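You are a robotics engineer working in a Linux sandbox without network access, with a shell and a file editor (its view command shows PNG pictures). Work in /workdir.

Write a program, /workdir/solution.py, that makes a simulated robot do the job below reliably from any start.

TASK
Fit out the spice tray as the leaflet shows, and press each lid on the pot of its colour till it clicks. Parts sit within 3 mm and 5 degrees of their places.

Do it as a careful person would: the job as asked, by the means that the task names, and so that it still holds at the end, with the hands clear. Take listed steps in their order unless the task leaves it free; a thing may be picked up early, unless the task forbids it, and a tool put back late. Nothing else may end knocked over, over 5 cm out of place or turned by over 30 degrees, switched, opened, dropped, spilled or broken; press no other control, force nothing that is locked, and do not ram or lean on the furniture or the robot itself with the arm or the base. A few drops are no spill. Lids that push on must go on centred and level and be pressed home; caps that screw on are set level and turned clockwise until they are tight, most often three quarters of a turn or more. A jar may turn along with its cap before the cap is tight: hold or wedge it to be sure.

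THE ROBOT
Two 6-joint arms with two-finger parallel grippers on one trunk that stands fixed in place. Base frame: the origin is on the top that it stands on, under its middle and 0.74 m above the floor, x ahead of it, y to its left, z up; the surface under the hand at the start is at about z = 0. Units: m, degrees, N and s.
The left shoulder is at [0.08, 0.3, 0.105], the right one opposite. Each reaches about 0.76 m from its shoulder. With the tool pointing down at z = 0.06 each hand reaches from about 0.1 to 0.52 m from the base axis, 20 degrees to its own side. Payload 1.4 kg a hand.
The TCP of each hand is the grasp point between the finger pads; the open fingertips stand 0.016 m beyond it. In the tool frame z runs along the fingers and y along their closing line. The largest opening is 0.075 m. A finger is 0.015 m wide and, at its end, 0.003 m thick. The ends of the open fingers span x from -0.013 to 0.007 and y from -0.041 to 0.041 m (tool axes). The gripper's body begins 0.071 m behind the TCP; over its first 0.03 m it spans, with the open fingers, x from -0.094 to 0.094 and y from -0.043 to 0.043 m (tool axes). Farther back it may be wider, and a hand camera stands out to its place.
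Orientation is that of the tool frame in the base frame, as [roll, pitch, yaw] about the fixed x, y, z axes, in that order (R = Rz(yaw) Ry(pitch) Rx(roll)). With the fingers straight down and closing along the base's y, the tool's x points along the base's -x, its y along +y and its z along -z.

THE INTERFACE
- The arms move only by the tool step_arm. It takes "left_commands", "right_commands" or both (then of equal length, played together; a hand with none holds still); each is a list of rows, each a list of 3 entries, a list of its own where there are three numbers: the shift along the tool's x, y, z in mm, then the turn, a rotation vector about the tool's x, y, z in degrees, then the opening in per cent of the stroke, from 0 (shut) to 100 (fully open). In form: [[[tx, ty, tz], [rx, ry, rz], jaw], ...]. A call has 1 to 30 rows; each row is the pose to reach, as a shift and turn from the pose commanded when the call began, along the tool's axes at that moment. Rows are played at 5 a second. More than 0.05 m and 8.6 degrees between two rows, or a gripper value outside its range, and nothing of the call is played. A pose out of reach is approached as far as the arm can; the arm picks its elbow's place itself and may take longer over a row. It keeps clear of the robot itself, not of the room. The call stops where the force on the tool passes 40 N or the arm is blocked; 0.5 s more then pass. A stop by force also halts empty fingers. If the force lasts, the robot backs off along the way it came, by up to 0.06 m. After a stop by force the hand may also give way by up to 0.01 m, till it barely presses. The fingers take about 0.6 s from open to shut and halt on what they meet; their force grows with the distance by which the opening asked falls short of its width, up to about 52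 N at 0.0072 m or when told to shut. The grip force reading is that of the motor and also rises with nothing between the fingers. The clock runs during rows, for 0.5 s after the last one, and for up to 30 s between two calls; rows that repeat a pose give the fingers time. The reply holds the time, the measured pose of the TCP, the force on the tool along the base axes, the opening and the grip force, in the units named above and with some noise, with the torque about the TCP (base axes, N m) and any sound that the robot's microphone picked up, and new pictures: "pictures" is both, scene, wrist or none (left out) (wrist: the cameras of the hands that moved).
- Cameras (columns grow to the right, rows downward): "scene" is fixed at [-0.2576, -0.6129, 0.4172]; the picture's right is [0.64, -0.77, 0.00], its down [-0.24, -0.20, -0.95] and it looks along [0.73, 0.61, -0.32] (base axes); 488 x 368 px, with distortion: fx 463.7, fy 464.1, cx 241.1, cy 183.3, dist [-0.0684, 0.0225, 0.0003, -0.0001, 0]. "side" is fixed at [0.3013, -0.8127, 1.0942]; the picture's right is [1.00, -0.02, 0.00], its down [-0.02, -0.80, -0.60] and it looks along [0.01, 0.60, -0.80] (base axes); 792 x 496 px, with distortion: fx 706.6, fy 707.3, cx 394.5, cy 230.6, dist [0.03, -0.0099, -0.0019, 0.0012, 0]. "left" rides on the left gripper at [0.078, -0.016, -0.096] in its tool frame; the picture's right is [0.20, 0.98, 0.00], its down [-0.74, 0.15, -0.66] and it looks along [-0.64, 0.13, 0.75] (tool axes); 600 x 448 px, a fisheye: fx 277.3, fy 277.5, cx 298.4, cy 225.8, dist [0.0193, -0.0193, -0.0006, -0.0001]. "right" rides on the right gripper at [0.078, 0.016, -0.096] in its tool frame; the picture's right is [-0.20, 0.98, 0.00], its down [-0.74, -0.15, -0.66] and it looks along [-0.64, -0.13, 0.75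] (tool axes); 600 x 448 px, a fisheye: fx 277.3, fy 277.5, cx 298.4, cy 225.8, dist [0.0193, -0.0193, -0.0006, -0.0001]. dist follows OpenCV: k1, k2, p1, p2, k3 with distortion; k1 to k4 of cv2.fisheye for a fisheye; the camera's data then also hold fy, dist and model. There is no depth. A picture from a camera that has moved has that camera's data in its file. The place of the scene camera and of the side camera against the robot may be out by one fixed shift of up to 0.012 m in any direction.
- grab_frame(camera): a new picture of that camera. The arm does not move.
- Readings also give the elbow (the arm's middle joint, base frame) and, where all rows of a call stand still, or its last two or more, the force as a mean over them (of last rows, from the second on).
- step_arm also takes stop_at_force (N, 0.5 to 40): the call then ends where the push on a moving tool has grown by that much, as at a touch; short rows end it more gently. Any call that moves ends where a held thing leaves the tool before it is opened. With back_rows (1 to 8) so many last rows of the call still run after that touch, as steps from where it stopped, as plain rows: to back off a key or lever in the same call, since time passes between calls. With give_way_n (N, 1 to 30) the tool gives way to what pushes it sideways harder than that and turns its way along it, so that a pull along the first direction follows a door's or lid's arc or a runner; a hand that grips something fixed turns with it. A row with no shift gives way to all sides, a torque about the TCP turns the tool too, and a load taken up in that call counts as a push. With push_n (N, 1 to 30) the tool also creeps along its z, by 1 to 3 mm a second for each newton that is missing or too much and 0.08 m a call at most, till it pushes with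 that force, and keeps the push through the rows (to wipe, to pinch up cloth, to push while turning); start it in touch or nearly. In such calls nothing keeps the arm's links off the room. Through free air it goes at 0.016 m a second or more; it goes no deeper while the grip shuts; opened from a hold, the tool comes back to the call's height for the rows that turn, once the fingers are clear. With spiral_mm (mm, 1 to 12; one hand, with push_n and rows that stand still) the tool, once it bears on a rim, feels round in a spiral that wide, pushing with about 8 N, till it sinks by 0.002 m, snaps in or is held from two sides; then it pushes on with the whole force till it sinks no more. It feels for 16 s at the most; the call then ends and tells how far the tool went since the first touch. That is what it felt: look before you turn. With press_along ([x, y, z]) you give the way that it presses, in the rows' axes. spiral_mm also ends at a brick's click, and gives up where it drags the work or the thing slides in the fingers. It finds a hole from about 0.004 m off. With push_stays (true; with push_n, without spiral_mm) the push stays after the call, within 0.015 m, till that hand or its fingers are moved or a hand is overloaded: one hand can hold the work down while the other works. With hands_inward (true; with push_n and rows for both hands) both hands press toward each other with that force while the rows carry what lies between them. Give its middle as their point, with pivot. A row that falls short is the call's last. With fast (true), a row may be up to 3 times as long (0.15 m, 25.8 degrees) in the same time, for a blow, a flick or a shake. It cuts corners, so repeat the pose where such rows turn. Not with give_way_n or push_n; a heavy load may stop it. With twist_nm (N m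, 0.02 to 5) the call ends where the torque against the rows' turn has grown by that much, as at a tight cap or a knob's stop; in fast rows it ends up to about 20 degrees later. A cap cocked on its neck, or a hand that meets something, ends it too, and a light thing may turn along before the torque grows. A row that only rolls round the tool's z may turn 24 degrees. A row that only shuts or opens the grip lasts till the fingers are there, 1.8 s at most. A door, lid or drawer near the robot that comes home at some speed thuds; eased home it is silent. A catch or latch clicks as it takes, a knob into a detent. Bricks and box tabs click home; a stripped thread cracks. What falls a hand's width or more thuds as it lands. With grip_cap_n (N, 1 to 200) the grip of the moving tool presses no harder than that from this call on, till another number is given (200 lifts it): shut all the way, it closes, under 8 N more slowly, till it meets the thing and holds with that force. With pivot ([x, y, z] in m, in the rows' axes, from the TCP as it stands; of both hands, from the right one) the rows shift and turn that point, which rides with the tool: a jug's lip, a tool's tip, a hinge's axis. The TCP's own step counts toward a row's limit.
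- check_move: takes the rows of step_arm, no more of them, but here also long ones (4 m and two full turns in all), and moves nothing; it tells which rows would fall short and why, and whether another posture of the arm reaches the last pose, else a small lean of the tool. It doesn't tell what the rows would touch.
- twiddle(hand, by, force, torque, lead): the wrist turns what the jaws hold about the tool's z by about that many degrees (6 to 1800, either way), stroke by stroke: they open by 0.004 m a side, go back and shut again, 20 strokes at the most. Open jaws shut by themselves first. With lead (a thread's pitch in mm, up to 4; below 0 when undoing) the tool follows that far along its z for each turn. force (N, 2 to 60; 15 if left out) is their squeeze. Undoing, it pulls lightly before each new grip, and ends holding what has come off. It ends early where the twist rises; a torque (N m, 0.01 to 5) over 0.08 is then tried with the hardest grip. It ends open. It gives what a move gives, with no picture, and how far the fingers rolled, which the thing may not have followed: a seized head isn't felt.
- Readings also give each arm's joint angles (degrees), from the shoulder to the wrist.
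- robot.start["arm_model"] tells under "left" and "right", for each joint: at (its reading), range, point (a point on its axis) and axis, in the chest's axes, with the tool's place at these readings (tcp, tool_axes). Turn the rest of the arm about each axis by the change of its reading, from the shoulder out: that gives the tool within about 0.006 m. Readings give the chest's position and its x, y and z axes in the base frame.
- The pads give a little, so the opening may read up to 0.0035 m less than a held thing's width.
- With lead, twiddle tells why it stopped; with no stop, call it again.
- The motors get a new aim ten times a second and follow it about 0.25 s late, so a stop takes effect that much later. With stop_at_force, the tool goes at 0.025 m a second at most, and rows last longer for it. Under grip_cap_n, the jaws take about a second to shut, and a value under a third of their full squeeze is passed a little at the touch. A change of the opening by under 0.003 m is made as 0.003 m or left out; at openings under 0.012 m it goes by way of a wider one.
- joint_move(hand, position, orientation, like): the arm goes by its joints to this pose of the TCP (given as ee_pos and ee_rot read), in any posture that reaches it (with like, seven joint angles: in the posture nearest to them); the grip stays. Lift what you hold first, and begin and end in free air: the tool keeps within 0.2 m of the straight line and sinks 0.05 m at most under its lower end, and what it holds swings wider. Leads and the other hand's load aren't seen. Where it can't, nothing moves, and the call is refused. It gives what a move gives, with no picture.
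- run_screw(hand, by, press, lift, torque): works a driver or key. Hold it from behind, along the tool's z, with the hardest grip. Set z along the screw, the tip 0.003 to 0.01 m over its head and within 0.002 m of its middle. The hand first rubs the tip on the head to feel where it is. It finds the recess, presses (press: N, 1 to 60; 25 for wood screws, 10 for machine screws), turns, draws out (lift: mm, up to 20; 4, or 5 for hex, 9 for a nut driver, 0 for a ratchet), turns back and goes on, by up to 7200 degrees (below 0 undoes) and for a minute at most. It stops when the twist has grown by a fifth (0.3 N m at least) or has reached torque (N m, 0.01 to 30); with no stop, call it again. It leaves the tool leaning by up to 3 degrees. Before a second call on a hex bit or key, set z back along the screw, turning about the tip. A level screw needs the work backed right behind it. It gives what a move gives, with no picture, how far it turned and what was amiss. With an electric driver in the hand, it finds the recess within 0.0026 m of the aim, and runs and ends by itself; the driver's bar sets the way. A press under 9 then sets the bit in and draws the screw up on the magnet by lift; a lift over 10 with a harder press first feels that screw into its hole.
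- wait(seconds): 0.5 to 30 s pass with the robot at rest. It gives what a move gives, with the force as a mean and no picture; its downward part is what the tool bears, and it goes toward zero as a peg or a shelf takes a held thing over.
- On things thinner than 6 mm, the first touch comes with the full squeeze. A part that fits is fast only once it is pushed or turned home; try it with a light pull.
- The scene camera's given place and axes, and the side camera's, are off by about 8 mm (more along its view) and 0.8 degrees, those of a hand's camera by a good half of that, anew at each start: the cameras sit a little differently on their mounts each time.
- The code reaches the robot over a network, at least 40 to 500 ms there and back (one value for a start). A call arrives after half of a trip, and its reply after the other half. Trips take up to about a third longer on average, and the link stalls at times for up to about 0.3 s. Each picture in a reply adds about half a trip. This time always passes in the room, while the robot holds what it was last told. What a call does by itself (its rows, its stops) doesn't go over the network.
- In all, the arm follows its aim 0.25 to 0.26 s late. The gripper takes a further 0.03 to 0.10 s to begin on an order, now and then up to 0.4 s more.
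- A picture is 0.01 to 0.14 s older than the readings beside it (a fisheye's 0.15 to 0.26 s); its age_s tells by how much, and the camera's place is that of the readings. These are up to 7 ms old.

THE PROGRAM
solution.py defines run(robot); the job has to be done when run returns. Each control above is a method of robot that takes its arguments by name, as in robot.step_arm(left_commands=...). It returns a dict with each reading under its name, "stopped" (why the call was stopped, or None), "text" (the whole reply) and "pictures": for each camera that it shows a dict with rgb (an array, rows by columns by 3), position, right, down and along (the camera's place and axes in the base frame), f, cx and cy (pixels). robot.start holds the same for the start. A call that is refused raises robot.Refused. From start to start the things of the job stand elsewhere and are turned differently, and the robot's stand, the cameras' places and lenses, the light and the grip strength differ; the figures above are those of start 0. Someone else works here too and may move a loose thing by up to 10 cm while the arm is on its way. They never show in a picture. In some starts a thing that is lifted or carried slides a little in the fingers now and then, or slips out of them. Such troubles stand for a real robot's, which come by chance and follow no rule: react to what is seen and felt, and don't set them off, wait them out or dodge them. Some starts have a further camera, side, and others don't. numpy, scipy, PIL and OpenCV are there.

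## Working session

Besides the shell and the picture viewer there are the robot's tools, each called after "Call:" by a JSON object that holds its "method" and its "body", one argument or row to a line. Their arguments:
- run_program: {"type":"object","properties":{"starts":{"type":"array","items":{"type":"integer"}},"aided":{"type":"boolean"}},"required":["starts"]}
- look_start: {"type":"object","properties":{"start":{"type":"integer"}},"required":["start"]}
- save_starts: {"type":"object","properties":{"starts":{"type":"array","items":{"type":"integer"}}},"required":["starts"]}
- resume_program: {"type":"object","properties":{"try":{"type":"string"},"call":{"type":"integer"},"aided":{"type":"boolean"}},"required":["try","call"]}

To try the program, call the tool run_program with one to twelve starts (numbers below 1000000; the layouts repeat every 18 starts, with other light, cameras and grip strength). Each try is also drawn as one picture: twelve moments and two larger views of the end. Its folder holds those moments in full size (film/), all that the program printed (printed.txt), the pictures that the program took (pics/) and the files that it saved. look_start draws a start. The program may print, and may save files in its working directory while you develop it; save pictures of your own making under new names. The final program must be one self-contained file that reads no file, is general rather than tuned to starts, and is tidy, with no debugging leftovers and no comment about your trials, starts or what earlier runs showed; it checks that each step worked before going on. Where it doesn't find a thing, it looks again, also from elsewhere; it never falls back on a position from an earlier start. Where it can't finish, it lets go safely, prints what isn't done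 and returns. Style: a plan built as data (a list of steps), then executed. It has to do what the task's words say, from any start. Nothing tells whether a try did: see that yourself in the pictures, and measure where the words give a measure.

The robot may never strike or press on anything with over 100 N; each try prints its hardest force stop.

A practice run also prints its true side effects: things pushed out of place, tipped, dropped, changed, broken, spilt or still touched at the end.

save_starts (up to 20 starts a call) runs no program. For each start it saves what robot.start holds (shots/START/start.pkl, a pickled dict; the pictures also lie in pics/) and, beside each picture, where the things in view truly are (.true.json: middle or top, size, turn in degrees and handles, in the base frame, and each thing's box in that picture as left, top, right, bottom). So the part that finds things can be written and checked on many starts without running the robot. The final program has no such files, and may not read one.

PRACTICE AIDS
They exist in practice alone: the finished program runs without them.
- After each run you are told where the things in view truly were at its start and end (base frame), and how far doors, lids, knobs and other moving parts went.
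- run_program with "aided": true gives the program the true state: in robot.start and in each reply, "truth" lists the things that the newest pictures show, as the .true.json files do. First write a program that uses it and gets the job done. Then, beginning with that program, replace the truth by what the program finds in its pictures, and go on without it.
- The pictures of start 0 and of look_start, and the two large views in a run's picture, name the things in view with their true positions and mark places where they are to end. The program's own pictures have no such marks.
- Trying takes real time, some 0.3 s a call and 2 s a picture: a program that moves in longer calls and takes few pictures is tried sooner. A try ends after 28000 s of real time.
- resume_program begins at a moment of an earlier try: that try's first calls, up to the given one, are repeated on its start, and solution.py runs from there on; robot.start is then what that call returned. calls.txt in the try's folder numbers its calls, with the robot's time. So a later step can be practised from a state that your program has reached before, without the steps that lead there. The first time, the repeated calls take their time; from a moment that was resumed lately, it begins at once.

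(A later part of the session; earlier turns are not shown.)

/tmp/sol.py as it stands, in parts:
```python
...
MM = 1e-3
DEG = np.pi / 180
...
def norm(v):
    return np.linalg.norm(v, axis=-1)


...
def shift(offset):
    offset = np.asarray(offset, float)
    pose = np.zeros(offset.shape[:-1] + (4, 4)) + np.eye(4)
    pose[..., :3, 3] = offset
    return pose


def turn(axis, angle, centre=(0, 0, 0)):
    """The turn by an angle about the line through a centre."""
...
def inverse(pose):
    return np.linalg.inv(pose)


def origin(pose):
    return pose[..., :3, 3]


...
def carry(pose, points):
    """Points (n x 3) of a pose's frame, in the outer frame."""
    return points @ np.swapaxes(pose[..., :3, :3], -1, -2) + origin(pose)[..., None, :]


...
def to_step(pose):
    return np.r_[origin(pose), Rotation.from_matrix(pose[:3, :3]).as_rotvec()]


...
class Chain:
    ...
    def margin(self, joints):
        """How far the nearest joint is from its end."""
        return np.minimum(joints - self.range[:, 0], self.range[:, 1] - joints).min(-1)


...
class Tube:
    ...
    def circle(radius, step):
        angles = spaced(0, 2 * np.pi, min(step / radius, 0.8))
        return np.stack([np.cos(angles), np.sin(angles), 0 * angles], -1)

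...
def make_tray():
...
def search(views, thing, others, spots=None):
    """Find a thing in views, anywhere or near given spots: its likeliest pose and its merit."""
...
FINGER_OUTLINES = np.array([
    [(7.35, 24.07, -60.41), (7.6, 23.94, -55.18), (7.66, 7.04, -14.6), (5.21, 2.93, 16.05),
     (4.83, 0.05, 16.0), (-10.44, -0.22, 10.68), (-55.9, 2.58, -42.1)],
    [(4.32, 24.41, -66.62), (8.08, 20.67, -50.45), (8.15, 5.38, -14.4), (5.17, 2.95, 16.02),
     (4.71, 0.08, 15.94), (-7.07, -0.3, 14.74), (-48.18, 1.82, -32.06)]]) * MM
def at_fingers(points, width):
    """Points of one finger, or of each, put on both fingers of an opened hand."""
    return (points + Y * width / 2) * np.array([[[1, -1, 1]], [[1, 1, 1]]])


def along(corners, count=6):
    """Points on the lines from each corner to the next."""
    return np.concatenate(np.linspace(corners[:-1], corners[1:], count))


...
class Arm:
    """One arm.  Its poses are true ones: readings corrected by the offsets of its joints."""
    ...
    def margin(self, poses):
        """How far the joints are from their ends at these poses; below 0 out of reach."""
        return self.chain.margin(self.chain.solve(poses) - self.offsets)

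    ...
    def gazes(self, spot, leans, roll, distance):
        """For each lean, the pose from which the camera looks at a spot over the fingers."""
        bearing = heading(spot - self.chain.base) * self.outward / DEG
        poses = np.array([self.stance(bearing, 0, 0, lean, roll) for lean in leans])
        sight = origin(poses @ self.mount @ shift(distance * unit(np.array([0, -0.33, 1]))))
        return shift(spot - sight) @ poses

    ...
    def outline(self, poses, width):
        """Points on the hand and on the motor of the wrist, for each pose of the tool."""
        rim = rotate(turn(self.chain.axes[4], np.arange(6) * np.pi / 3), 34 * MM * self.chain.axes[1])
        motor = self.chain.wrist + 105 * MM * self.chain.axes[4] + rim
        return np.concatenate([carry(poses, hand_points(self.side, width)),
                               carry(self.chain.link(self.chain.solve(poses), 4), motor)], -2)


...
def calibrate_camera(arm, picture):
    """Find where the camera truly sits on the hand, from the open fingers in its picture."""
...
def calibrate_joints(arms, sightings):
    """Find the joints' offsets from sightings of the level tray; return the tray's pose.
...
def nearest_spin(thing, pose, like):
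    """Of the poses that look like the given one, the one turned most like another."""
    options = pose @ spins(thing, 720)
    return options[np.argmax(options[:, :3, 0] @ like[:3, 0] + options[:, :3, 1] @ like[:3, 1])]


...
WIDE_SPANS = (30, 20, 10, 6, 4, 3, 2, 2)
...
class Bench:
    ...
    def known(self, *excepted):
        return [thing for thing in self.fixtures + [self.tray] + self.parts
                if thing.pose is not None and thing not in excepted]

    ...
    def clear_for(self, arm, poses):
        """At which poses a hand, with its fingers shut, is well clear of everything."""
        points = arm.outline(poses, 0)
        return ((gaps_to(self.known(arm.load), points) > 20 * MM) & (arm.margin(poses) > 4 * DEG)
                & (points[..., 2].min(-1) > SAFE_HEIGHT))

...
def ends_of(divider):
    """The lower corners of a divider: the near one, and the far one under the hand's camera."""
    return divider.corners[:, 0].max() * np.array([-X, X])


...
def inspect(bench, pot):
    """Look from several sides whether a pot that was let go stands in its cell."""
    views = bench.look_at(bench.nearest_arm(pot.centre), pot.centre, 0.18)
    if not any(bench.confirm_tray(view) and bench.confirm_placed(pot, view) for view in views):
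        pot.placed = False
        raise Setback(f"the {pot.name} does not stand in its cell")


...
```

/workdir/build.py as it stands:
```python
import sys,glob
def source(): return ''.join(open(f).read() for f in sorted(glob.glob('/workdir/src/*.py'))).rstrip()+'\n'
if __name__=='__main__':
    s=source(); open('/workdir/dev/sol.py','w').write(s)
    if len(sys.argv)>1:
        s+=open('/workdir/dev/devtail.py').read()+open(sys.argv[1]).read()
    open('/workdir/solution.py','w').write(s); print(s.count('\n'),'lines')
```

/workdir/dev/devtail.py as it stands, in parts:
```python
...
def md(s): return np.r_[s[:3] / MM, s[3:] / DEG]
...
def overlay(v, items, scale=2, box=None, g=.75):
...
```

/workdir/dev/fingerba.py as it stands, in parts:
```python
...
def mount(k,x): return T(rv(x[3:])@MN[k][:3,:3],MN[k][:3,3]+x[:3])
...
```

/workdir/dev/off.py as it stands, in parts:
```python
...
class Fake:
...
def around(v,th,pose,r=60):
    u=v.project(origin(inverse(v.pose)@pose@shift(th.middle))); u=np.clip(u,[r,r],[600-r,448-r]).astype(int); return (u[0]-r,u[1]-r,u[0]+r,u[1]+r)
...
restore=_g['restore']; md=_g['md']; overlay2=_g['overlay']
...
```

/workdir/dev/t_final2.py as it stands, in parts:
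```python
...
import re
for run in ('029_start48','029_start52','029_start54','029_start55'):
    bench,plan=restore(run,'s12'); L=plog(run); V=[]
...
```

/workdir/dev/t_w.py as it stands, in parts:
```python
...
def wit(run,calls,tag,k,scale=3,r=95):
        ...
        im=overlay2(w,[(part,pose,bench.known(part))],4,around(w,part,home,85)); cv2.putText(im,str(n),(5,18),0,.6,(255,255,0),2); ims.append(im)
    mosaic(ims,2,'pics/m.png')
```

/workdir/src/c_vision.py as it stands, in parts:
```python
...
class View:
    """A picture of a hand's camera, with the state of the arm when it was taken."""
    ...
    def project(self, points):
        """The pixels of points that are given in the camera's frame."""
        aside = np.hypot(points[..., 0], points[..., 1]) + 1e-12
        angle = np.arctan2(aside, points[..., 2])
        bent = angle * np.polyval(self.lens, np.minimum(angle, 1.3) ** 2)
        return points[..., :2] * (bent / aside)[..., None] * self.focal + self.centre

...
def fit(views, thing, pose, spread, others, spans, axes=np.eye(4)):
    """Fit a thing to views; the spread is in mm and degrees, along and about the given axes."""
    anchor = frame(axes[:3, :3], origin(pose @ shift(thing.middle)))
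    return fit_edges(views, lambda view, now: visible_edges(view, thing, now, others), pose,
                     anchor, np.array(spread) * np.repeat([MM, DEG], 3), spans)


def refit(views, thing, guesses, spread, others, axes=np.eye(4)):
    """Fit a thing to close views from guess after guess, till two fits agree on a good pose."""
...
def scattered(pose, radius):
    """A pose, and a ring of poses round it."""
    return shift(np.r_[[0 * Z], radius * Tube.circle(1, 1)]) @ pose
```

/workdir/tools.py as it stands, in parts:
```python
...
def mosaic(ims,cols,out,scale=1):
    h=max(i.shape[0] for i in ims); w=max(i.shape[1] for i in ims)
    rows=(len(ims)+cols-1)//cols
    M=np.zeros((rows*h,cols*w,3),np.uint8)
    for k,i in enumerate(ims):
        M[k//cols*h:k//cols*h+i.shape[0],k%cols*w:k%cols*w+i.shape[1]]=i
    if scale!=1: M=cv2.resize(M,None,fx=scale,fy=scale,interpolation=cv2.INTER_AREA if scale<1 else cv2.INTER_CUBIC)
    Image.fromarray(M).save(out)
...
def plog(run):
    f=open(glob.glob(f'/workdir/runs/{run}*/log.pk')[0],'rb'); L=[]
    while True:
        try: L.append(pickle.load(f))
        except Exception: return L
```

```bash
cd /workdir && python dev/t_w.py 029_start54 47,55,61 s2 0; python dev/t_w.py 029_start55 111,123 s2 0; python dev/t_w.py 029_start54 96 s4 1; cp pics/m.png pics/m1.png; cat >> dev/t_w.py <<'E'
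E
python - <<'E'
import sys; sys.path.insert(0,'dev')
from t_w import *
ims=[]
for calls,tag,k in (([96],'s4',1),([138,148,212],'s6',2)):
  for n,w,bench,part,home in wit('029_start54',calls,tag,k):
    pose,s=refit([w],part,home@shift(np.outer((0,5,12,20),MM*Z)),(0.3,0.1,4,0.1,3,0.1),bench.known(part),home)
    print(n,carry(inverse(home)@pose,ends_of(part))[:,2]/MM,s,'cam',origin(inverse(home)@w.pose)/MM)
    im=overlay2(w,[(part,pose,bench.known(part)),(bench.tray,bench.tray.pose,bench.known(bench.tray))],4,around(w,bench.tray,bench.tray.pose,85)); cv2.putText(im,str(n),(5,18),0,.6,(255,255,0),2); ims.append(im)
mosaic(ims,2,'pics/m.png')
E
```

```text
47 [-0.66 -0.37] 0.9263158 home 0.8648385 cam [ 116.92 -289.09  148.28]
55 [-0.95 -0.84] 0.9787234 home 0.7680366 cam [ 120.26 -287.46  150.64]
61 [-0.64 -0.6 ] 0.9263158 home 0.85756624 cam [ 119.61 -287.11  148.31]
111 [0.72 0.73] 1.0 home 0.8877551 cam [ -85.25 -257.07  118.26]
123 [0.74 0.64] 0.9591837 home 0.82653064 cam [ -85.39 -254.7   120.09]
96 [-3.7   1.07] 0.75 home 0.5846154 cam [-176.07 -252.44  156.85]
96 [-3.7   1.07] 0.75 cam [-176.07 -252.44  156.85]
138 [1.57 0.77] 0.8333333 cam [-152.98 -275.85  136.05]
148 [1.35 1.16] 0.8 cam [-139.04  282.08  133.07]
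212 [0.91 0.65] 0.9189189 cam [-110.41 -200.75  108.14]
```

View /workdir/pics/m.png

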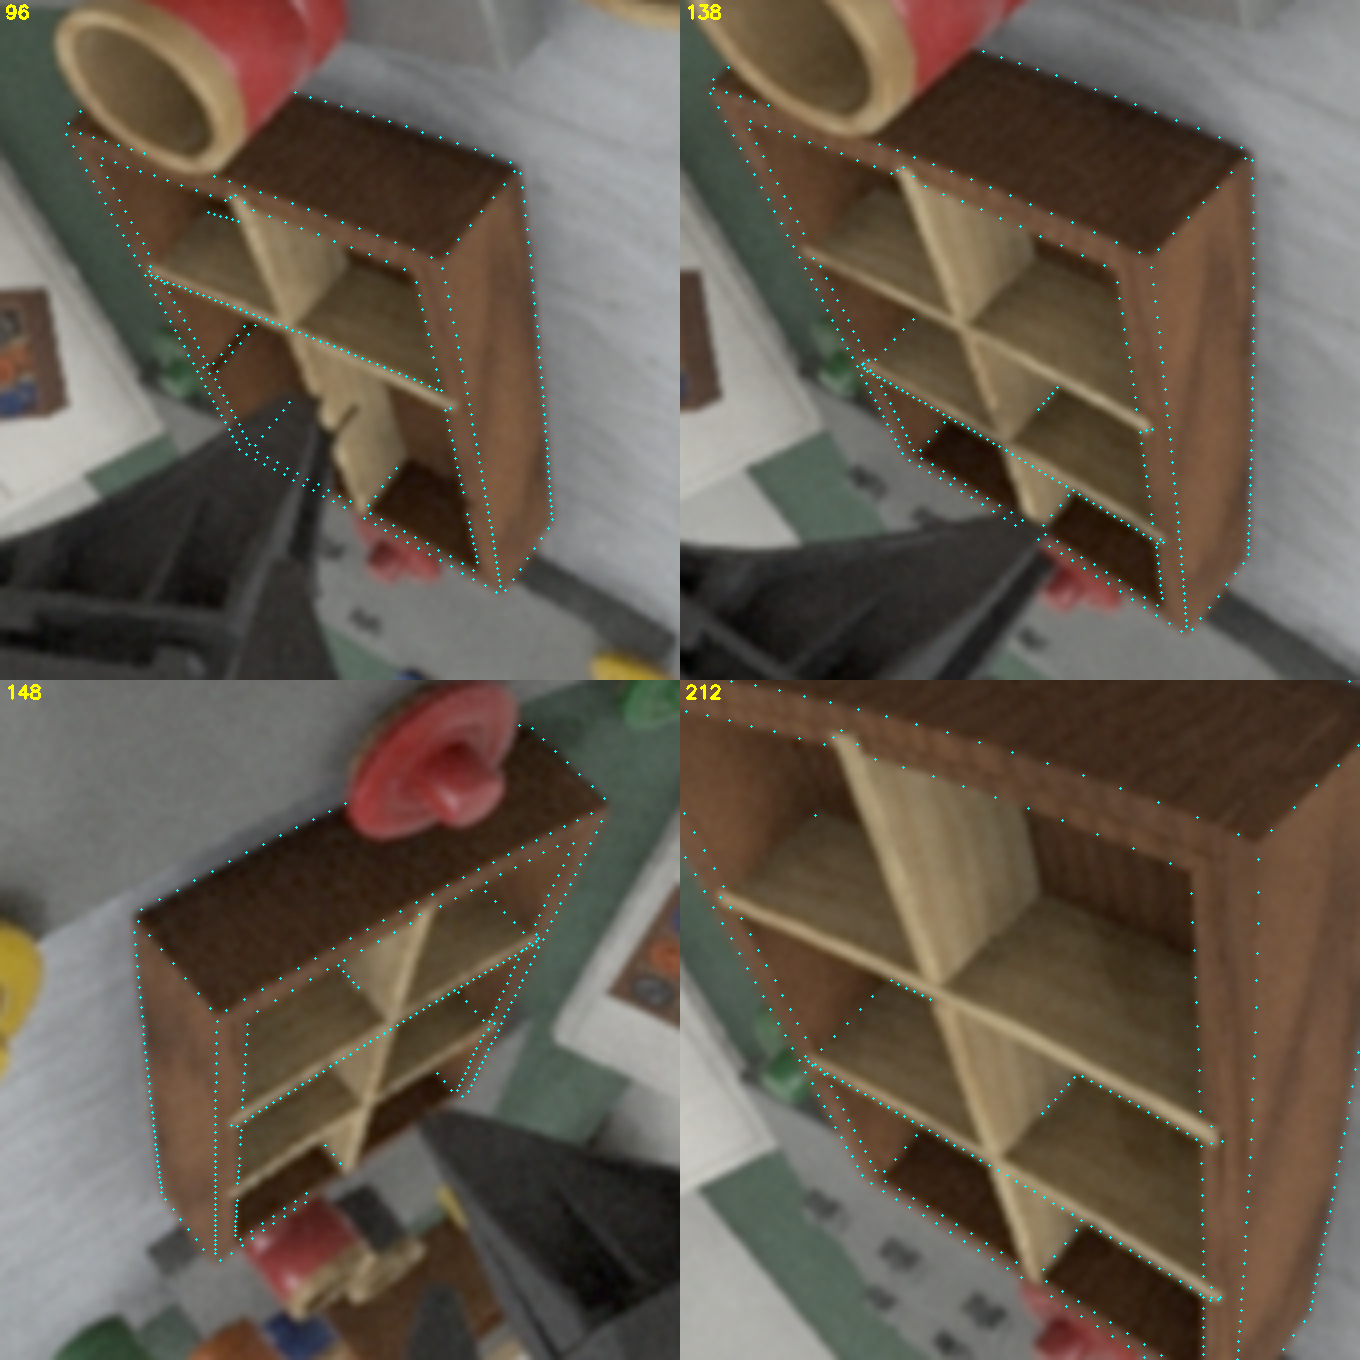

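```bash
cd /workdir && cat > dev/t_pw.py <<'E'
from off import *
for run,tag,n,k in (('029_start52','s0',24,0),('029_start54','s2',68,1)):
    bench,plan=restore(run,tag); L=plog(run); worker,arm=bench.arms; worker.reply=L[n][2]; arm.reply=L[n][2]
    print(run,origin(worker.pose),[k for k in L[n][1]])
    pose=bench.tray.pose@plan[0].place; spot=origin(pose)+35*MM*Z
    busy=worker.outline(worker.pose,worker.width)
    for d in (.24,.28,.33,.38):
        poses=np.concatenate([arm.gazes(spot,np.arange(0,60,4),roll,d) for roll in range(-60,61,20)])
        ok=bench.clear_for(arm,poses); P=poses[ok]
        gaps=[norm(arm.outline(o,0)[:,None]-busy).min() for o in P]; s=origin(P@arm.mount)-spot
        print(d,(arm.margin(poses)>4*DEG).sum(),ok.sum(),np.array(gaps).round(3),(abs(s@pose[:3,1])/norm(s)).round(2))
E
python dev/t_pw.py
```

```text
029_start52 [ 0.38 -0.12  0.08] ['pictures', 'left_commands']
0.24 93 92 [0.01 0.01 0.01 0.01 0.01 0.01 0.01 0.01 0.01 0.01 0.01 0.01 0.01 0.01 0.   0.01 0.01 0.01 0.01 0.01 0.01 0.01 0.01 0.01 0.01 0.01 0.01 0.01 0.   0.01 0.01 0.01 0.01 0.01 0.01 0.01 0.01 0.01 0.
 0.01 0.   0.01 0.01 0.01 0.01 0.01 0.01 0.01 0.01 0.01 0.01 0.01 0.01 0.01 0.01 0.01 0.01 0.01 0.01 0.01 0.01 0.   0.01 0.01 0.01 0.01 0.01 0.01 0.01 0.01 0.01 0.01 0.01 0.01 0.01 0.01 0.01 0.01
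 0.01 0.01 0.01 0.01 0.01 0.01 0.01 0.01 0.01 0.01 0.01 0.01 0.01 0.01] [0.37 0.39 0.41 0.43 0.45 0.46 0.48 0.49 0.51 0.52 0.53 0.54 0.55 0.56 0.32 0.34 0.35 0.37 0.39 0.4  0.42 0.43 0.44 0.45 0.46 0.47 0.47 0.21 0.23 0.25 0.26 0.28 0.29 0.31 0.32 0.33 0.34 0.35 0.35
 0.08 0.1  0.12 0.13 0.15 0.16 0.18 0.19 0.2  0.21 0.22 0.22 0.23 0.05 0.04 0.02 0.   0.02 0.03 0.04 0.06 0.07 0.08 0.09 0.09 0.1  0.18 0.16 0.14 0.12 0.1  0.09 0.07 0.06 0.05 0.04 0.03 0.02 0.01
 0.29 0.27 0.25 0.23 0.22 0.2  0.18 0.17 0.15 0.14 0.12 0.11 0.1  0.09]
0.28 84 79 [0.   0.01 0.   0.01 0.01 0.01 0.   0.01 0.01 0.01 0.02 0.   0.   0.01 0.01 0.01 0.   0.   0.01 0.01 0.01 0.   0.01 0.   0.   0.01 0.01 0.01 0.01 0.   0.01 0.01 0.01 0.   0.01 0.01 0.   0.01 0.
 0.01 0.01 0.01 0.01 0.01 0.01 0.01 0.01 0.01 0.01 0.01 0.01 0.01 0.01 0.01 0.01 0.01 0.01 0.01 0.01 0.01 0.01 0.01 0.01 0.01 0.01 0.01 0.01 0.01 0.01 0.01 0.01 0.01 0.01 0.01 0.01 0.01 0.01 0.01
 0.02] [0.41 0.43 0.45 0.46 0.48 0.49 0.51 0.52 0.53 0.54 0.55 0.34 0.35 0.37 0.39 0.4  0.42 0.43 0.44 0.45 0.46 0.47 0.47 0.23 0.25 0.26 0.28 0.29 0.31 0.32 0.33 0.34 0.35 0.1  0.12 0.13 0.15 0.16 0.18
 0.19 0.2  0.21 0.22 0.04 0.02 0.   0.02 0.03 0.04 0.06 0.07 0.08 0.09 0.09 0.1  0.16 0.14 0.12 0.1  0.09 0.07 0.06 0.05 0.04 0.03 0.02 0.01 0.25 0.23 0.22 0.2  0.18 0.17 0.15 0.14 0.12 0.11 0.1
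 0.09]
0.33 75 64 [0.01 0.01 0.01 0.   0.01 0.01 0.02 0.02 0.03 0.04 0.01 0.01 0.01 0.01 0.01 0.01 0.02 0.03 0.03 0.04 0.   0.01 0.   0.01 0.   0.01 0.02 0.02 0.   0.01 0.   0.01 0.01 0.01 0.01 0.03 0.01 0.01 0.
 0.01 0.01 0.   0.01 0.02 0.02 0.03 0.01 0.01 0.01 0.01 0.01 0.01 0.01 0.03 0.03 0.01 0.01 0.01 0.01 0.01 0.01 0.02 0.03 0.04] [0.43 0.45 0.46 0.48 0.49 0.51 0.52 0.53 0.54 0.55 0.35 0.37 0.39 0.4  0.42 0.43 0.44 0.45 0.46 0.47 0.25 0.26 0.28 0.29 0.31 0.32 0.33 0.34 0.12 0.13 0.15 0.16 0.18 0.19 0.2  0.21 0.02 0.   0.02
 0.03 0.04 0.06 0.07 0.08 0.09 0.09 0.12 0.1  0.09 0.07 0.06 0.05 0.04 0.03 0.02 0.22 0.2  0.18 0.17 0.15 0.14 0.12 0.11 0.1 ]
0.38 59 55 [0.03 0.03 0.04 0.06 0.06 0.07 0.08 0.09 0.03 0.04 0.05 0.06 0.07 0.07 0.08 0.09 0.03 0.04 0.05 0.06 0.06 0.07 0.02 0.03 0.04 0.05 0.06 0.07 0.01 0.02 0.03 0.04 0.06 0.06 0.07 0.08 0.09 0.01 0.02
 0.03 0.04 0.05 0.06 0.07 0.08 0.09 0.02 0.01 0.02 0.03 0.04 0.05 0.06 0.07 0.09] [0.46 0.48 0.49 0.51 0.52 0.53 0.54 0.55 0.39 0.4  0.42 0.43 0.44 0.45 0.46 0.47 0.28 0.29 0.31 0.32 0.33 0.34 0.15 0.16 0.18 0.19 0.2  0.21 0.02 0.03 0.04 0.06 0.07 0.08 0.09 0.09 0.1  0.1  0.09
 0.07 0.06 0.05 0.04 0.03 0.02 0.01 0.2  0.18 0.17 0.15 0.14 0.12 0.11 0.1  0.09]
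029_start54 [ 0.33 -0.07  0.08] ['pictures', 'left_commands']
0.24 91 88 [0.   0.01 0.01 0.   0.01 0.01 0.   0.   0.01 0.01 0.01 0.01 0.   0.01 0.01 0.01 0.01 0.01 0.01 0.   0.   0.01 0.01 0.   0.01 0.01 0.01 0.   0.   0.01 0.01 0.   0.01 0.   0.01 0.01 0.01 0.01 0.01
 0.01 0.01 0.01 0.01 0.01 0.   0.01 0.01 0.01 0.01 0.01 0.01 0.   0.01 0.01 0.   0.01 0.   0.01 0.01 0.01 0.01 0.01 0.01 0.01 0.01 0.   0.01 0.   0.   0.01 0.01 0.01 0.01 0.01 0.02 0.   0.01 0.
 0.01 0.01 0.   0.   0.01 0.01 0.01 0.01 0.01 0.02] [0.46 0.5  0.53 0.57 0.6  0.63 0.66 0.68 0.71 0.73 0.75 0.77 0.78 0.43 0.46 0.5  0.53 0.56 0.59 0.62 0.64 0.66 0.68 0.7  0.71 0.35 0.39 0.42 0.45 0.48 0.51 0.54 0.56 0.58 0.6  0.62 0.63 0.24 0.28
 0.31 0.35 0.38 0.41 0.43 0.45 0.48 0.49 0.51 0.52 0.12 0.15 0.19 0.22 0.25 0.28 0.31 0.33 0.36 0.38 0.39 0.41 0.42 0.02 0.02 0.06 0.09 0.12 0.16 0.18 0.21 0.24 0.26 0.28 0.3  0.31 0.14 0.1  0.06
 0.02 0.01 0.04 0.07 0.1  0.13 0.16 0.18 0.2  0.22]
0.28 84 83 [0.01 0.01 0.   0.01 0.02 0.01 0.01 0.01 0.02 0.02 0.02 0.01 0.01 0.   0.01 0.01 0.01 0.01 0.01 0.02 0.03 0.03 0.02 0.01 0.01 0.01 0.01 0.01 0.01 0.01 0.03 0.03 0.03 0.03 0.03 0.01 0.01 0.01 0.01
 0.01 0.01 0.01 0.02 0.03 0.03 0.03 0.03 0.01 0.01 0.01 0.01 0.01 0.02 0.01 0.   0.01 0.03 0.04 0.04 0.   0.01 0.   0.01 0.01 0.01 0.01 0.01 0.01 0.03 0.03 0.04 0.01 0.01 0.01 0.01 0.01 0.02 0.01
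 0.02 0.02 0.02 0.03 0.03] [0.5  0.53 0.57 0.6  0.63 0.66 0.68 0.71 0.73 0.75 0.77 0.46 0.5  0.53 0.56 0.59 0.62 0.64 0.66 0.68 0.7  0.71 0.73 0.39 0.42 0.45 0.48 0.51 0.54 0.56 0.58 0.6  0.62 0.63 0.64 0.28 0.31 0.35 0.38
 0.41 0.43 0.45 0.48 0.49 0.51 0.52 0.53 0.15 0.19 0.22 0.25 0.28 0.31 0.33 0.36 0.38 0.39 0.41 0.42 0.02 0.06 0.09 0.12 0.16 0.18 0.21 0.24 0.26 0.28 0.3  0.31 0.1  0.06 0.02 0.01 0.04 0.07 0.1
 0.13 0.16 0.18 0.2  0.22]
0.33 70 60 [0.01 0.01 0.01 0.02 0.04 0.05 0.06 0.07 0.07 0.   0.01 0.02 0.02 0.03 0.05 0.07 0.07 0.06 0.01 0.01 0.02 0.03 0.04 0.06 0.07 0.01 0.01 0.01 0.02 0.04 0.05 0.06 0.   0.01 0.01 0.02 0.03 0.04 0.04
 0.05 0.05 0.01 0.01 0.01 0.01 0.02 0.03 0.03 0.04 0.04 0.01 0.   0.01 0.02 0.03 0.03 0.03 0.03 0.03 0.03] [0.57 0.6  0.63 0.66 0.68 0.71 0.73 0.75 0.77 0.53 0.56 0.59 0.62 0.64 0.66 0.68 0.7  0.71 0.45 0.48 0.51 0.54 0.56 0.58 0.6  0.35 0.38 0.41 0.43 0.45 0.48 0.49 0.22 0.25 0.28 0.31 0.33 0.36 0.38
 0.39 0.41 0.09 0.12 0.16 0.18 0.21 0.24 0.26 0.28 0.3  0.02 0.01 0.04 0.07 0.1  0.13 0.16 0.18 0.2  0.22]
0.38 59 51 [0.05 0.06 0.07 0.08 0.09 0.11 0.12 0.12 0.06 0.06 0.07 0.08 0.1  0.11 0.11 0.11 0.06 0.07 0.07 0.09 0.1  0.1  0.06 0.07 0.08 0.08 0.08 0.06 0.07 0.07 0.07 0.07 0.07 0.08 0.09 0.05 0.06 0.06 0.06
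 0.06 0.06 0.06 0.07 0.04 0.06 0.07 0.06 0.06 0.05 0.05 0.06] [0.6  0.63 0.66 0.68 0.71 0.73 0.75 0.77 0.56 0.59 0.62 0.64 0.66 0.68 0.7  0.71 0.48 0.51 0.54 0.56 0.58 0.6  0.41 0.43 0.45 0.48 0.49 0.28 0.31 0.33 0.36 0.38 0.39 0.41 0.42 0.16 0.18 0.21 0.24
 0.26 0.28 0.3  0.31 0.04 0.07 0.1  0.13 0.16 0.18 0.2  0.22]
```

```bash
cd /workdir && cat src/f_calibration.py src/d_search.py; head -12 runs/029_start55/dev.txt | cut -c1-250; for s in 48 52 54; do head -1 runs/029_start$s/dev.txt | cut -c1-250; done
```

```text
# ---------------------------------------------------------------- calibration

def calibrate_camera(arm, picture):
    """Find where the camera truly sits on the hand, from the open fingers in its picture."""
    view = View(arm, picture)
    outlines = FINGER_OUTLINES if arm.outward > 0 else FINGER_OUTLINES[::-1]
    points, tangents = [], []
    for sign, corners in zip((1, -1), at_fingers(outlines, view.width)):
        for a, b, count in zip(corners, corners[1:], (6, 18, 12, 2, 5, 22)):
            points += list(np.linspace(a, b, count + 2)[1:-1])
            tangents += [sign * unit(b - a)] * count
    points, tangents = np.array(points), np.array(tangents)

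    grey = np.median(view.image[GREY_PATCH])
    bright = view.image.mean(2)
    dull = np.exp(-(np.ptp(view.image, axis=2) / (3 + 0.1 * bright)) ** 2)
    dark = (dull * np.clip(3 - bright / grey, 0, 1)).astype(np.float32)
    _, across = pixel_normals(view, inverse(arm.mount), points, tangents)
    shifts = np.stack(grid(*[np.arange(-17.5, 17.6, 1.25) * MM] * 3), -1)
    pixels = view.project(carry(inverse(arm.mount) @ shift(shifts), points))
    scores = (sample(dark, pixels - 2.5 * across) - sample(dark, pixels + 2.5 * across)).mean(1)
    tool, support = fit_edges([view], lambda *_: (points, tangents, None),
                              view.tool @ shift(shifts[scores.argmax()]), view.pose,
                              [5 * MM] * 3 + [0.4 * DEG] * 3, (3, 3, 2, 2, 1.5, 1.5))
    if support > 0.4:
        arm.mount = inverse(tool) @ view.pose
    return support > 0.4


def calibrate_joints(arms, sightings):
    """Find the joints' offsets from sightings of the level tray; return the tray's pose.

    A sighting is a view and the tray's pose in the frame of its camera.
    """
    def tray_pose(values):
        return shift([*values[:2], 0]) @ turn(Z, values[2])

    def misfit(values):
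        for arm, offsets in zip(arms, values[3:].reshape(-1, 6)):
            arm.offsets = offsets
        errors = np.array([to_step(inverse(tray_pose(values)) @ view.pose @ seen)
                           for view, seen in sightings]) / np.repeat([0.8 * MM, 0.3 * DEG], 3)
        return np.r_[errors.ravel() / (1 + errors.ravel() ** 2 / 9) ** 0.25, values[3:] / (1.5 * DEG)]

    first = sightings[0][0].pose @ sightings[0][1]
    guess = np.r_[origin(first)[:2], heading(first[:3, 0]), np.zeros(6 * len(arms))]
    values = least_squares(misfit, guess).x
    LOG("calibration", np.sqrt(np.mean(misfit(values) ** 2)), abs(misfit(values)).max(), values[3:] / DEG)
    if np.mean(misfit(values) ** 2) > 4:
        misfit(guess)
        raise Setback("the sightings of the tray do not agree")
    return tray_pose(values)


# ---------------------------------------------------------------- searching for things

# The ways in which each kind of thing may rest: its tilt in degrees, and the height under it.
RESTS = {
    "tray": [(0, 0)],
    "long divider": [(0, BOARD_TOP), (0, BOARD_TOP), (90, 0), (90, BOARD_TOP)],
    "pot": [(0, 0), (0, BOARD_TOP), (30, 0), (30, 0), (90, 0), (90, 0), (90, BOARD_TOP), (180, 0)],
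    "lid": [(0, 0), (0, BOARD_TOP), (25, 0), (45, 0), (60, 0), (60, 0), (135, 0), (135, BOARD_TOP)]}
RESTS["short divider"] = RESTS["long divider"]
SURE = 0.55             # the merit of a pose that needs no second look
PLAUSIBLE = 0.3
GAUDY = ("wood", "hollow", "green", "yellow", "red", "orange", "blue")
MAP_STEP = 4 * MM
MAP_POINTS = np.stack(np.meshgrid(np.arange(0.08, 0.66, MAP_STEP), np.arange(-0.58, 0.58, MAP_STEP),
                                  [0.0], indexing="ij"), -1)[:, :, 0]


def unexplained(view, others):
    """1 where a view shows neither its arm nor one of the other things, else 0."""
    mask, chain = view.masks[False].copy(), view.arm.chain
    upper_arm = np.linspace(*chain.points[1:3], 8)[:, None] + 45 * MM * np.stack(grid(*[(-1, 1)] * 3), -1)
    bodies = [carry(other.pose, other.corners) for other in others if other.kind != "board"]
    for points in bodies + [carry(chain.link(view.joints, 2), upper_arm.reshape(-1, 3))]:
        points = carry(inverse(view.pose), points)
        view.cover(mask, points[unit(points)[:, 2] > 0.3])
    return mask


def chart(views, masks, material, height, unseen=0.0):
    """A map of the table: how far the views show a material at a height over each spot."""
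    total = seen = 0
    for view, mask in zip(views, masks):
        points = carry(inverse(view.pose), MAP_POINTS + height * Z)
        weight = sample(mask, view.project(points)) / norm(points) ** 2
        total += weight * sample(view.likeness[material], view.project(points))
        seen += weight
    return (total + 3 * unseen) / (seen + 3)


def likely_spots(views, masks, thing):
    """The spots of the table where the views show patches of a thing's colours and size."""
    spots, size, height = [], thing.radius / MAP_STEP, 30 * MM
    for material, count in [(thing.colour, 5)] + [("wood", 3)] * (thing.kind == "pot"):
        share = chart(views, masks, material, height)
        contrast = cv2.GaussianBlur(share, (0, 0), size / 3) - cv2.GaussianBlur(share, (0, 0), size)
        for _ in range(count):
            for spot in spots + [view.arm.chain.base + 40 * MM * X for view in views]:
                contrast[norm((MAP_POINTS - spot)[..., :2]) < (45 if spot[2] else 55) * MM] = 0
            if contrast.max() > 0.01:
                spots.append(MAP_POINTS[np.unravel_index(contrast.argmax(), share.shape)] + height * Z)
    return spots


def coverage(views, masks, thing, poses, spot):
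    """For each material and pose: how much of it is in view, and how much of that looks right."""
    seen, right = np.zeros((2, len(MATERIALS), len(poses)))
    for view, mask in zip(views, masks):
        local = (inverse(view.pose) @ poses).astype(np.float32)
        for material, points, normals in thing.skin:
            points = carry(local, points.astype(np.float32))
            facing = -dot(normals.astype(np.float32) @ np.swapaxes(local[:, :3, :3], 1, 2), points)
            pixels = view.project(points)
            area = (np.maximum(facing, 0) / norm(points) ** 3 * sample(mask, pixels)
                    * norm(spot - origin(view.pose)))
            seen[MATERIALS.index(material)] += area.sum(1)
            right[MATERIALS.index(material)] += dot(area, sample(view.likeness[material], pixels))
    return seen, right


def best_rests(views, masks, thing, spot):
    """The poses near a spot that agree best with the views, by a narrowing random search."""
    def poses_of(states):
        x, y, yaw, tilt, level = states.T
        poses = shift(np.c_[x, y, 0 * x]) @ turn(Z, yaw) @ turn(X, tilt) @ shift(-thing.middle)
        return thing.rested(poses, level)

    random = np.random.default_rng(0)
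    rests = np.array(RESTS[thing.kind]) * [DEG, 1]
    count, reach = 100, 0.3 * thing.radius
    spread = np.array([reach, reach, 0.5, 12 * DEG, 2 * MM]) * np.ones((len(rests), 1, 5))
    spread[abs(np.sin(2 * rests[:, 0])) < 0.01, :, 3] = 0
    states = np.concatenate([random.normal(spot[:2], reach, (len(rests), count, 2)),
                             random.uniform(-np.pi, np.pi, (len(rests), count, 1)),
                             rests[:, None].repeat(count, 1)], -1)
    for narrowing in (0.6, 0.4, 0.25, 0.15, 0.1, 0.06, 0.04, 0):
        seen, right = coverage(views, masks, thing, poses_of(states.reshape(-1, 5)), spot)
        scores = (right - 0.4 * seen).sum(0).reshape(states.shape[:2])
        scores /= 0.6 * seen.sum(0).max() + 1e-9
        leading = np.argsort(-scores.max(1))[:max(3, round(narrowing * 12))]
        leading = leading[scores.max(1)[leading] >= scores.max() - narrowing / 2 - 0.08]
        best = np.argsort(-scores[leading], 1)[:, :5, None]
        states, spread = np.take_along_axis(states[leading], best, 1), spread[leading]
        states = np.concatenate([states, random.normal(states.repeat(14, 1), narrowing * spread)], 1)
    return poses_of(states[:, 0])[scores[leading].max(1) > 0.05]


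def likelihood(thing, pose, others):
    """1 for a pose in which a thing rests on the table or a board, less for a stranger one."""
    corners = carry(pose, thing.corners)
    level = corners * [1, 1, 0] + BOARD_TOP / 2 * Z
    outside = np.min([FAR + 0 * level[:, 0]] + [other.distance(carry(inverse(other.pose), level))
                                                for other in others if other.kind == "board"], 0)
    sunk = np.min(corners[:, 2] - BOARD_TOP * (outside < -6 * MM)) < -10 * MM
    afloat = np.min(corners[:, 2] - BOARD_TOP * (outside < 6 * MM)) > 10 * MM
    return (0.65 if sunk or afloat else 1) * (0.75 if tilt_of(pose) > 120 * DEG else 1)


def merit_of(views, masks, thing, pose, others):
    """How well a pose bears up, from 0 to about 1: by its edges, colours and surroundings."""
    centre = origin(pose @ shift(thing.middle))
    seen, right = (sums[:, 0] for sums in coverage(views, masks, thing, pose[None], centre))
    paint, least = MATERIALS.index(thing.colour), 0.1 * thing.radius ** 2
    colours = right.sum() / (seen.sum() + 5 * least) * right[paint] / (seen[paint] + 5 * least)
    supports, weights, spills = [], [], []
    for view, mask in zip(views, masks):
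        middle = origin(inverse(view.pose) @ shift(centre))
        ring = unit(np.cross(middle, Tube.circle(1, 0.2))) * thing.radius
        weights.append(sample(mask, view.project(middle + 0.6 * ring)).mean() / norm(middle) + 1e-9)
        spills.append(sample(view.likeness[thing.colour] * mask, view.project(middle + 1.3 * ring)).mean())
        supports.append(fit([view], thing, pose, (2, 2, 2, 1, 1, 1), others, (3, 2))[1])
    edges = np.average(np.array(supports) * (1 - np.array(spills)) ** 2, 0, weights)
    return np.sqrt(colours) * edges * likelihood(thing, pose, others)


def polish(pose, merit, views, masks, thing, others):
    """Try other tilts of a round thing whose pose is in doubt; return the best pose and its merit."""
    random = np.random.default_rng(0)
    for attempt in range(24 * thing.round):
        if not 0.15 < merit < SURE:
            break
        centre = shift(origin(pose @ shift(thing.middle)))
        step = random.normal(0, [2.5 * MM, 2.5 * MM, MM, 14 * DEG, 14 * DEG, 0])
        trial, _ = fit([views[attempt % len(views)]], thing, centre @ from_step(step) @ inverse(centre) @ pose,
                       (3, 3, 1, 10, 10, 3), others, (3, 3, 3, 2))
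        pose, merit = max((pose, merit), (trial, merit_of(views, masks, thing, trial, others)), key=score_of)
    return pose, merit


def search(views, thing, others, spots=None):
    """Find a thing in views, anywhere or near given spots: its likeliest pose and its merit."""
    masks = [unexplained(view, others) for view in views]
    best = None, 0.0, [], []
    for spot in spots or likely_spots(views, masks, thing):
        ring = spot + thing.radius / 2 * Tube.circle(1, 1)
        worth = np.array([sample(mask, view.project(carry(inverse(view.pose), ring))).mean()
                          / norm(spot - origin(view.pose)) for view, mask in zip(views, masks)])
        chosen = [i for i in np.argsort(-worth) if worth[i] > max(1, 0.4 * worth.max())
                  and views[i].arm is views[worth.argmax()].arm][:3]
        close, clear = [views[i] for i in chosen], [masks[i] for i in chosen]
        for pose in best_rests(close, clear, thing, spot) if chosen else ():
            tilting = 6 if abs(np.sin(2 * tilt_of(pose))) > 0.1 else 1
            pose, _ = fit(close, thing, pose, (3, 3, 2, tilting, tilting, 3), others, (4, 3, 3))
            best = max(best, (pose, merit_of(close, clear, thing, pose, others), close, clear), key=score_of)
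        if best[1] > SURE:
            break
    return polish(*best, thing, others)


def find_leaflet(views):
    """The leaflet on its stand, found by its lower border against the table."""
    leaflet = make_leaflet()
    foot, side = np.linspace(-200, 200, 21), np.linspace(10, 90, 5)
    x, y, yaw = grid(np.arange(0.42, 0.68, 0.005), np.arange(-0.25, 0.25, 0.01), [-4, 0, 4])
    poses = shift(np.c_[x, y, 0 * x]) @ turn(Z, (90 + yaw) * DEG) @ turn(X, 30 * DEG)
    score = 0
    for inward in (1, -1):
        border = np.r_[np.c_[foot, 0 * foot, 0 * foot + 7 * inward],
                       np.c_[0 * side + 210 - 9 * inward, 0 * side, side],
                       np.c_[0 * side - 210 + 9 * inward, 0 * side, side]] * MM
        for view in views:
            pixels = view.project(carry(inverse(view.pose) @ poses, border))
            score += inward * sample((view.likeness["paper"] - 0.5) * view.masks[False], pixels).sum(1)
    leaflet.pose = poses[score.argmax()]
    return leaflet


def find_board(views, depth, others):
    """The board of the given depth (mm) on the side of the arm that took the views."""
    board = make_board(depth)
    masks = [unexplained(view, others) * (1 - np.max([view.likeness[material] for material in GAUDY], 0))
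             for view in views]
    evidence = chart(views, masks, "board", BOARD_TOP, 0.6) - 0.6
    span = np.arange(-50, 51) * MAP_STEP
    patch = np.stack(grid(span, span, [BOARD_TOP / 2]), -1)
    options = []
    for yaw in np.arange(-21, 22, 3) * DEG:
        gaps = board.distance(carry(turn(Z, -yaw), patch)).reshape(len(span), -1)
        score = cv2.filter2D(evidence, -1, 2.0 * (gaps < 0) - (gaps < 16 * MM), borderType=cv2.BORDER_REPLICATE)
        score[MAP_POINTS[..., 1] * views[0].arm.outward < 0] = -np.inf
        spot = MAP_POINTS[np.unravel_index(score.argmax(), score.shape)]
        options.append((score.max(), shift(spot) @ turn(Z, yaw)))
    pose = max(options, key=lambda option: option[0])[1]
    board.pose, _ = fit(views, board, pose, (4, 4, 1, 0.3, 0.3, 2), others, (8, 5, 4))
    return board


[16 t48] calibration 2.1824587328832563 7.505218215646235 [-0.98  1.28 -0.56  4.04 -0.35  3.16  0.74 -0.34  0.7   0.73  1.76 -1.53]
[16 t48] SETBACK the sightings of the tray do not agree
[36 t105] calibration 2.091029057233043 7.602315662197639 [-0.29  1.81 -1.18  2.83  0.99  3.28 -0.66 -0.02  0.36  0.8   1.9  -1.06]
[36 t105] SETBACK the sightings of the tray do not agree
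[56 t163] calibration 2.204387375981637 8.001621586030646 [-1.06  1.1  -0.16  3.84 -0.37  2.87  0.81 -0.26  0.64  0.71  1.91 -1.24]
[56 t163] SETBACK the sightings of the tray do not agree
[76 t220] calibration 1.6012248946956875 6.132492116160434 [-1.12  0.97 -0.01  4.15 -0.33  3.09  1.14 -0.36  0.74  0.76  1.9  -1.14]
[76 t220] stock yellow pot [ 504. -314.   19.] tilt 1 [0.59]
[76 t220] stock blue pot [ 365. -331.   38.] tilt 0 [0.72]
[76 t220] stock yellow lid [387. 161.  31.] tilt 1 [0.67]
[76 t220] stock red lid [285. 122.  23.] tilt 63 [0.81]
[76 t220] stock orange lid [235. 374.  32.] tilt 0 [0.75]
[16 t50] calibration 0.7573397968941776 2.9053700695775846 [ 0.26 -0.1   0.27  0.65  1.04 -2.   -0.93 -0.49  0.63  1.08 -0.54  3.5 ]
[16 t55] calibration 0.6776757786068419 2.0913082173874957 [ 0.89  0.4  -0.5  -1.17  1.18  1.47 -0.75 -0.56  0.25  0.39  1.81  0.88]
[16 t49] calibration 0.7368738319456797 1.8085376485851328 [-0.43  0.64 -0.83 -1.46 -0.5  -0.88 -0.24  0.22 -0.52 -1.55  0.57 -0.44]
```

```bash
cd /workdir && cat > dev/t_cal.py <<'E'
from off import *
import inspect
run=sys.argv[1]; L=plog(run); rb=Fake(L[0][2]); arms=[Arm(rb,h) for h in ('left','right')]; ims=[]
for a in arms:
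    m0=a.mount.copy(); ok=calibrate_camera(a,rb.start['pictures'][a.side]); print(a.side,ok,md(to_step(inverse(m0)@a.mount)))
    v=View(a,rb.start['pictures'][a.side]); im=(255*(np.clip(v.image,0,255)/255)**.6).astype(np.uint8); im=cv2.resize(im,None,fx=2,fy=2)
    for c in at_fingers(FINGER_OUTLINES if a.outward>0 else FINGER_OUTLINES[::-1],v.width):
        for u in v.project(carry(inverse(a.mount),along(c,12))): cv2.circle(im,tuple(((u+.5)*2-.5).round().astype(int)),1,(0,255,255),-1)
    ims.append(im[300:])
mosaic(ims,1,'pics/m.png')
V=[]
for i in range(1,17):
    for a in arms:
        if a.side in (L[i][2].get('pictures') or {}): a.reply=L[i][2]; V.append(View(a,L[i][2]['pictures'][a.side]))
tray=make_tray(); S=[]
for a in arms:
    W=[v for v in V if v.arm is a]; g,m=search(W[3:4],tray,[]); g=nearest_spin(tray,g,turn(Z,-45*DEG))
    for v in W[-4:]:
        p,s=fit([v],tray,g,(15,15,10,2,2,3),(),WIDE_SPANS); print(a.side,md(to_step(p)),'%.2f'%s)
        if s>.5: S.append((v,inverse(v.pose)@p))
try: P=calibrate_joints(arms,S)
except Setback as e: print(e); P=S[0][0].pose@S[0][1]
for v,s in S: print(v.arm.side,md(to_step(inverse(P)@v.pose@s)))
E
python dev/t_cal.py 029_start55
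```

```text
left True [ 2.82  3.38  3.45 -0.66  0.22  0.31]
right True [-3.9  -3.62 10.6   0.08 -0.23 -0.22]
left [434.42 -52.31   8.63  -4.25  -1.98 -20.26] 0.79
left [430.42 -24.52  11.84  -1.55  -5.06 -17.21] 0.78
left [427.   -38.22   8.93  -2.42  -4.41 -17.31] 0.39
left [428.8  -29.78  12.5   -2.05  -5.24 -17.41] 0.91
right [416.83   1.81   2.55   2.06   1.09 -15.81] 0.86
right [417.9    1.61   3.1    2.27   0.8  -15.76] 0.88
right [416.65   3.61   4.98   2.53   0.83 -15.03] 0.83
right [415.33   2.97   2.08   2.22   0.62 -15.56] 0.94
the sightings of the tray do not agree
left [-0.  0. -0.  0.  0. -0.]
left [-13.17  24.4    5.47   3.25  -2.65   2.88]
left [-12.86  18.87   5.75   2.78  -2.9    2.68]
right [-35.43  44.93  -1.44   5.75   3.97   4.46]
right [-34.33  45.08  -0.93   6.     3.71   4.49]
right [-36.1   46.39   1.13   6.27   3.77   5.22]
right [-37.26  45.53  -1.79   5.99   3.53   4.69]
```

View /workdir/pics/m.png

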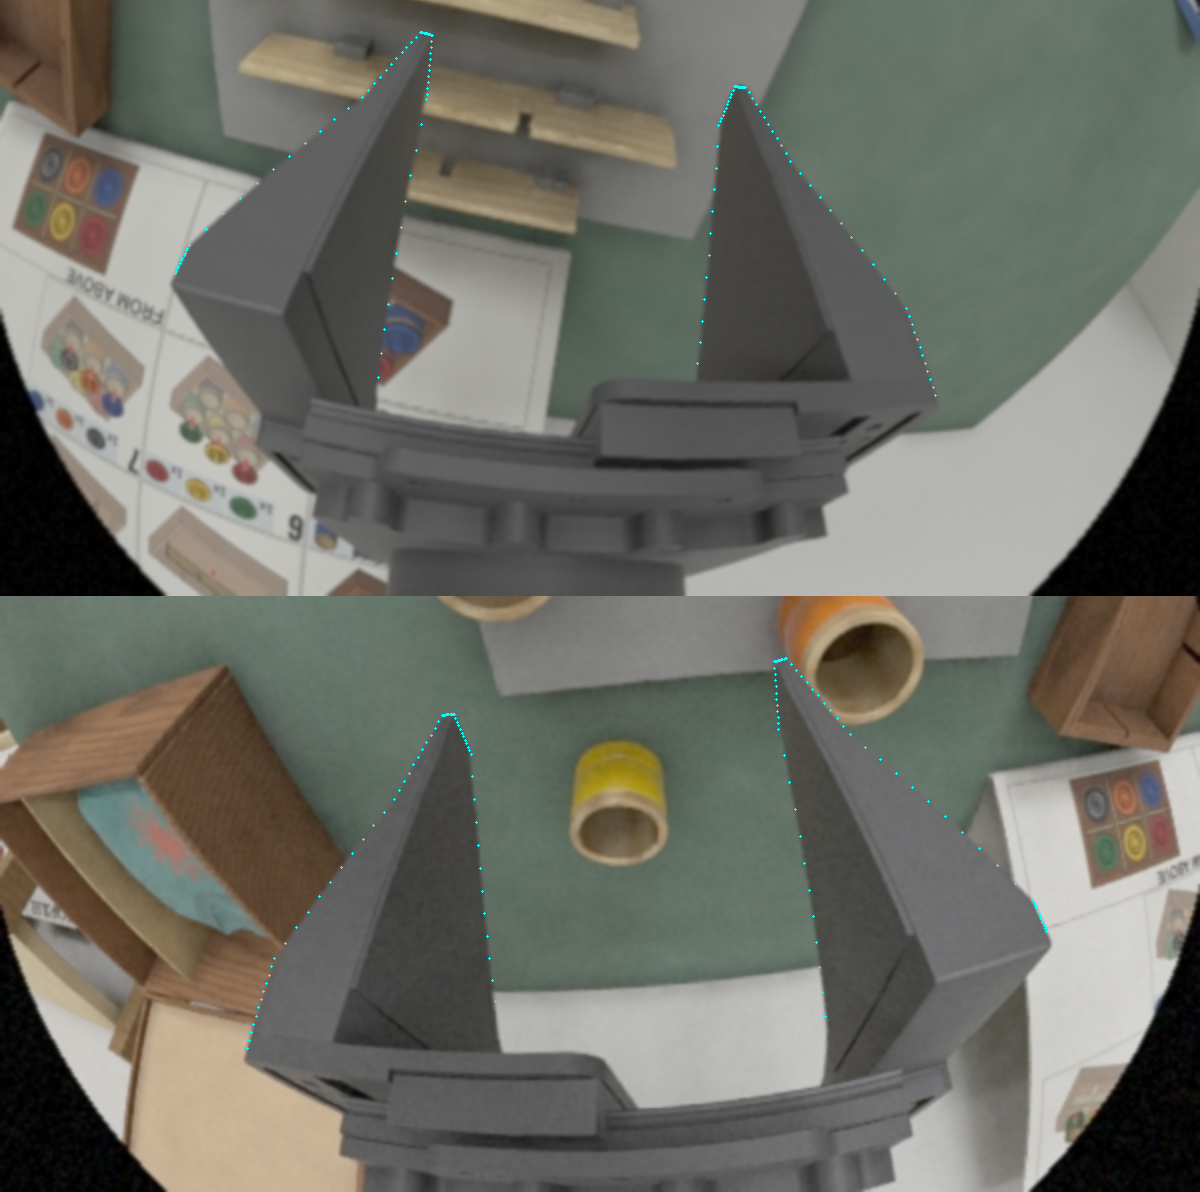

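```bash
cd /workdir && cat >> dev/t_cal.py <<'E'
src=inspect.getsource(calibrate_joints).replace('> 4:','> 400:'); exec(src,sol.__dict__); cj=sol.calibrate_joints
for it in range(2):
    P=cj(arms,S); print(md(to_step(P)),[a.offsets/DEG for a in arms])
    for v,s in S: print(v.arm.side,md(to_step(inverse(P)@v.pose@s)),'q',(v.joints/DEG).round())
    ims=[overlay(v,[(tray,v.pose@s)],3,around(v,tray,v.pose@s,110)) for v,s in S[:3]]
    S=[]
    for a in arms:
        for v in [v for v in V if v.arm is a][-4:]:
            p,s=refit([v],tray,scattered(P,10*MM),(15,15,10,2,2,3),()); print('%.2f'%s,end=' ')
            if s>.5: S.append((v,inverse(v.pose)@p))
    print()
    if it==0: mosaic(ims,3,'pics/m.png')
E
python dev/t_cal.py 029_start55 | tail -20
```

```text
right [-37.26  45.53  -1.79   5.99   3.53   4.69]
[413.23  -6.21   0.     0.     0.   -13.87] [array([-0.98,  1.28, -0.56,  4.04, -0.34,  3.16]), array([ 0.74, -0.34,  0.7 ,  0.73,  1.76, -1.53])]
left [ 12.97 -10.58 -15.21  -2.47   2.04  -2.23] q [45. -4. 93. 79. 90.  0.]
left [-0.5   2.01  0.34  0.3  -0.42  0.56] q [42. 36. 51. 74. 90. 58.]
left [-0.79 -0.31  0.65  0.26 -0.86  0.4 ] q [ 46.  37.  50.  77.  91. -58.]
right [-0.28  0.26 -1.88 -0.1   0.15 -0.05] q [45. -4. 93. 79. 90.  0.]
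right [ 0.98 -1.51  0.27 -0.01  0.09 -0.11] q [38. 27. 62. 76. 89. 58.]
right [-0.01  1.21  0.4   0.15 -0.15 -0.18] q [ 41.   3. 109.  32.  91.   2.]
right [-0.62  0.17  0.31  0.03 -0.28  0.08] q [ 44.  22.  71.  72.  91. -57.]
0.82 0.79 0.85 0.91 0.86 0.89 0.83 0.94 
[411.13  -1.22   0.     0.     0.   -13.59] [array([-1.82,  0.77,  0.27,  4.23, -1.23,  2.25]), array([ 1.39, -0.02,  0.32,  0.76,  1.78, -1.24])]
left [ 1.07 -0.54 -1.02 -0.1  -0.67 -0.2 ] q [45. -4. 93. 79. 90.  0.]
left [-0.22  2.45 -0.1  -0.02  0.27  0.02] q [42. 36. 51. 74. 90. 58.]
left [-0.51 -0.79  0.88 -0.09  0.05  0.14] q [44. 16. 97. 31. 90.  1.]
left [-0.3   0.04 -0.1  -0.08 -0.11 -0.07] q [ 46.  37.  50.  77.  91. -58.]
right [ 0.14 -0.13 -1.33 -0.02  0.17  0.03] q [45. -4. 93. 79. 90.  0.]
right [ 0.94 -1.55 -0.04  0.06  0.1  -0.03] q [38. 27. 62. 76. 89. 58.]
right [-0.14  1.39  0.71  0.28 -0.05 -0.06] q [ 41.   3. 109.  32.  91.   2.]
right [-0.78  0.1   0.08  0.1  -0.25  0.16] q [ 44.  22.  71.  72.  91. -57.]
0.81 0.80 0.85 0.91 0.86 0.89 0.83 0.94 
```

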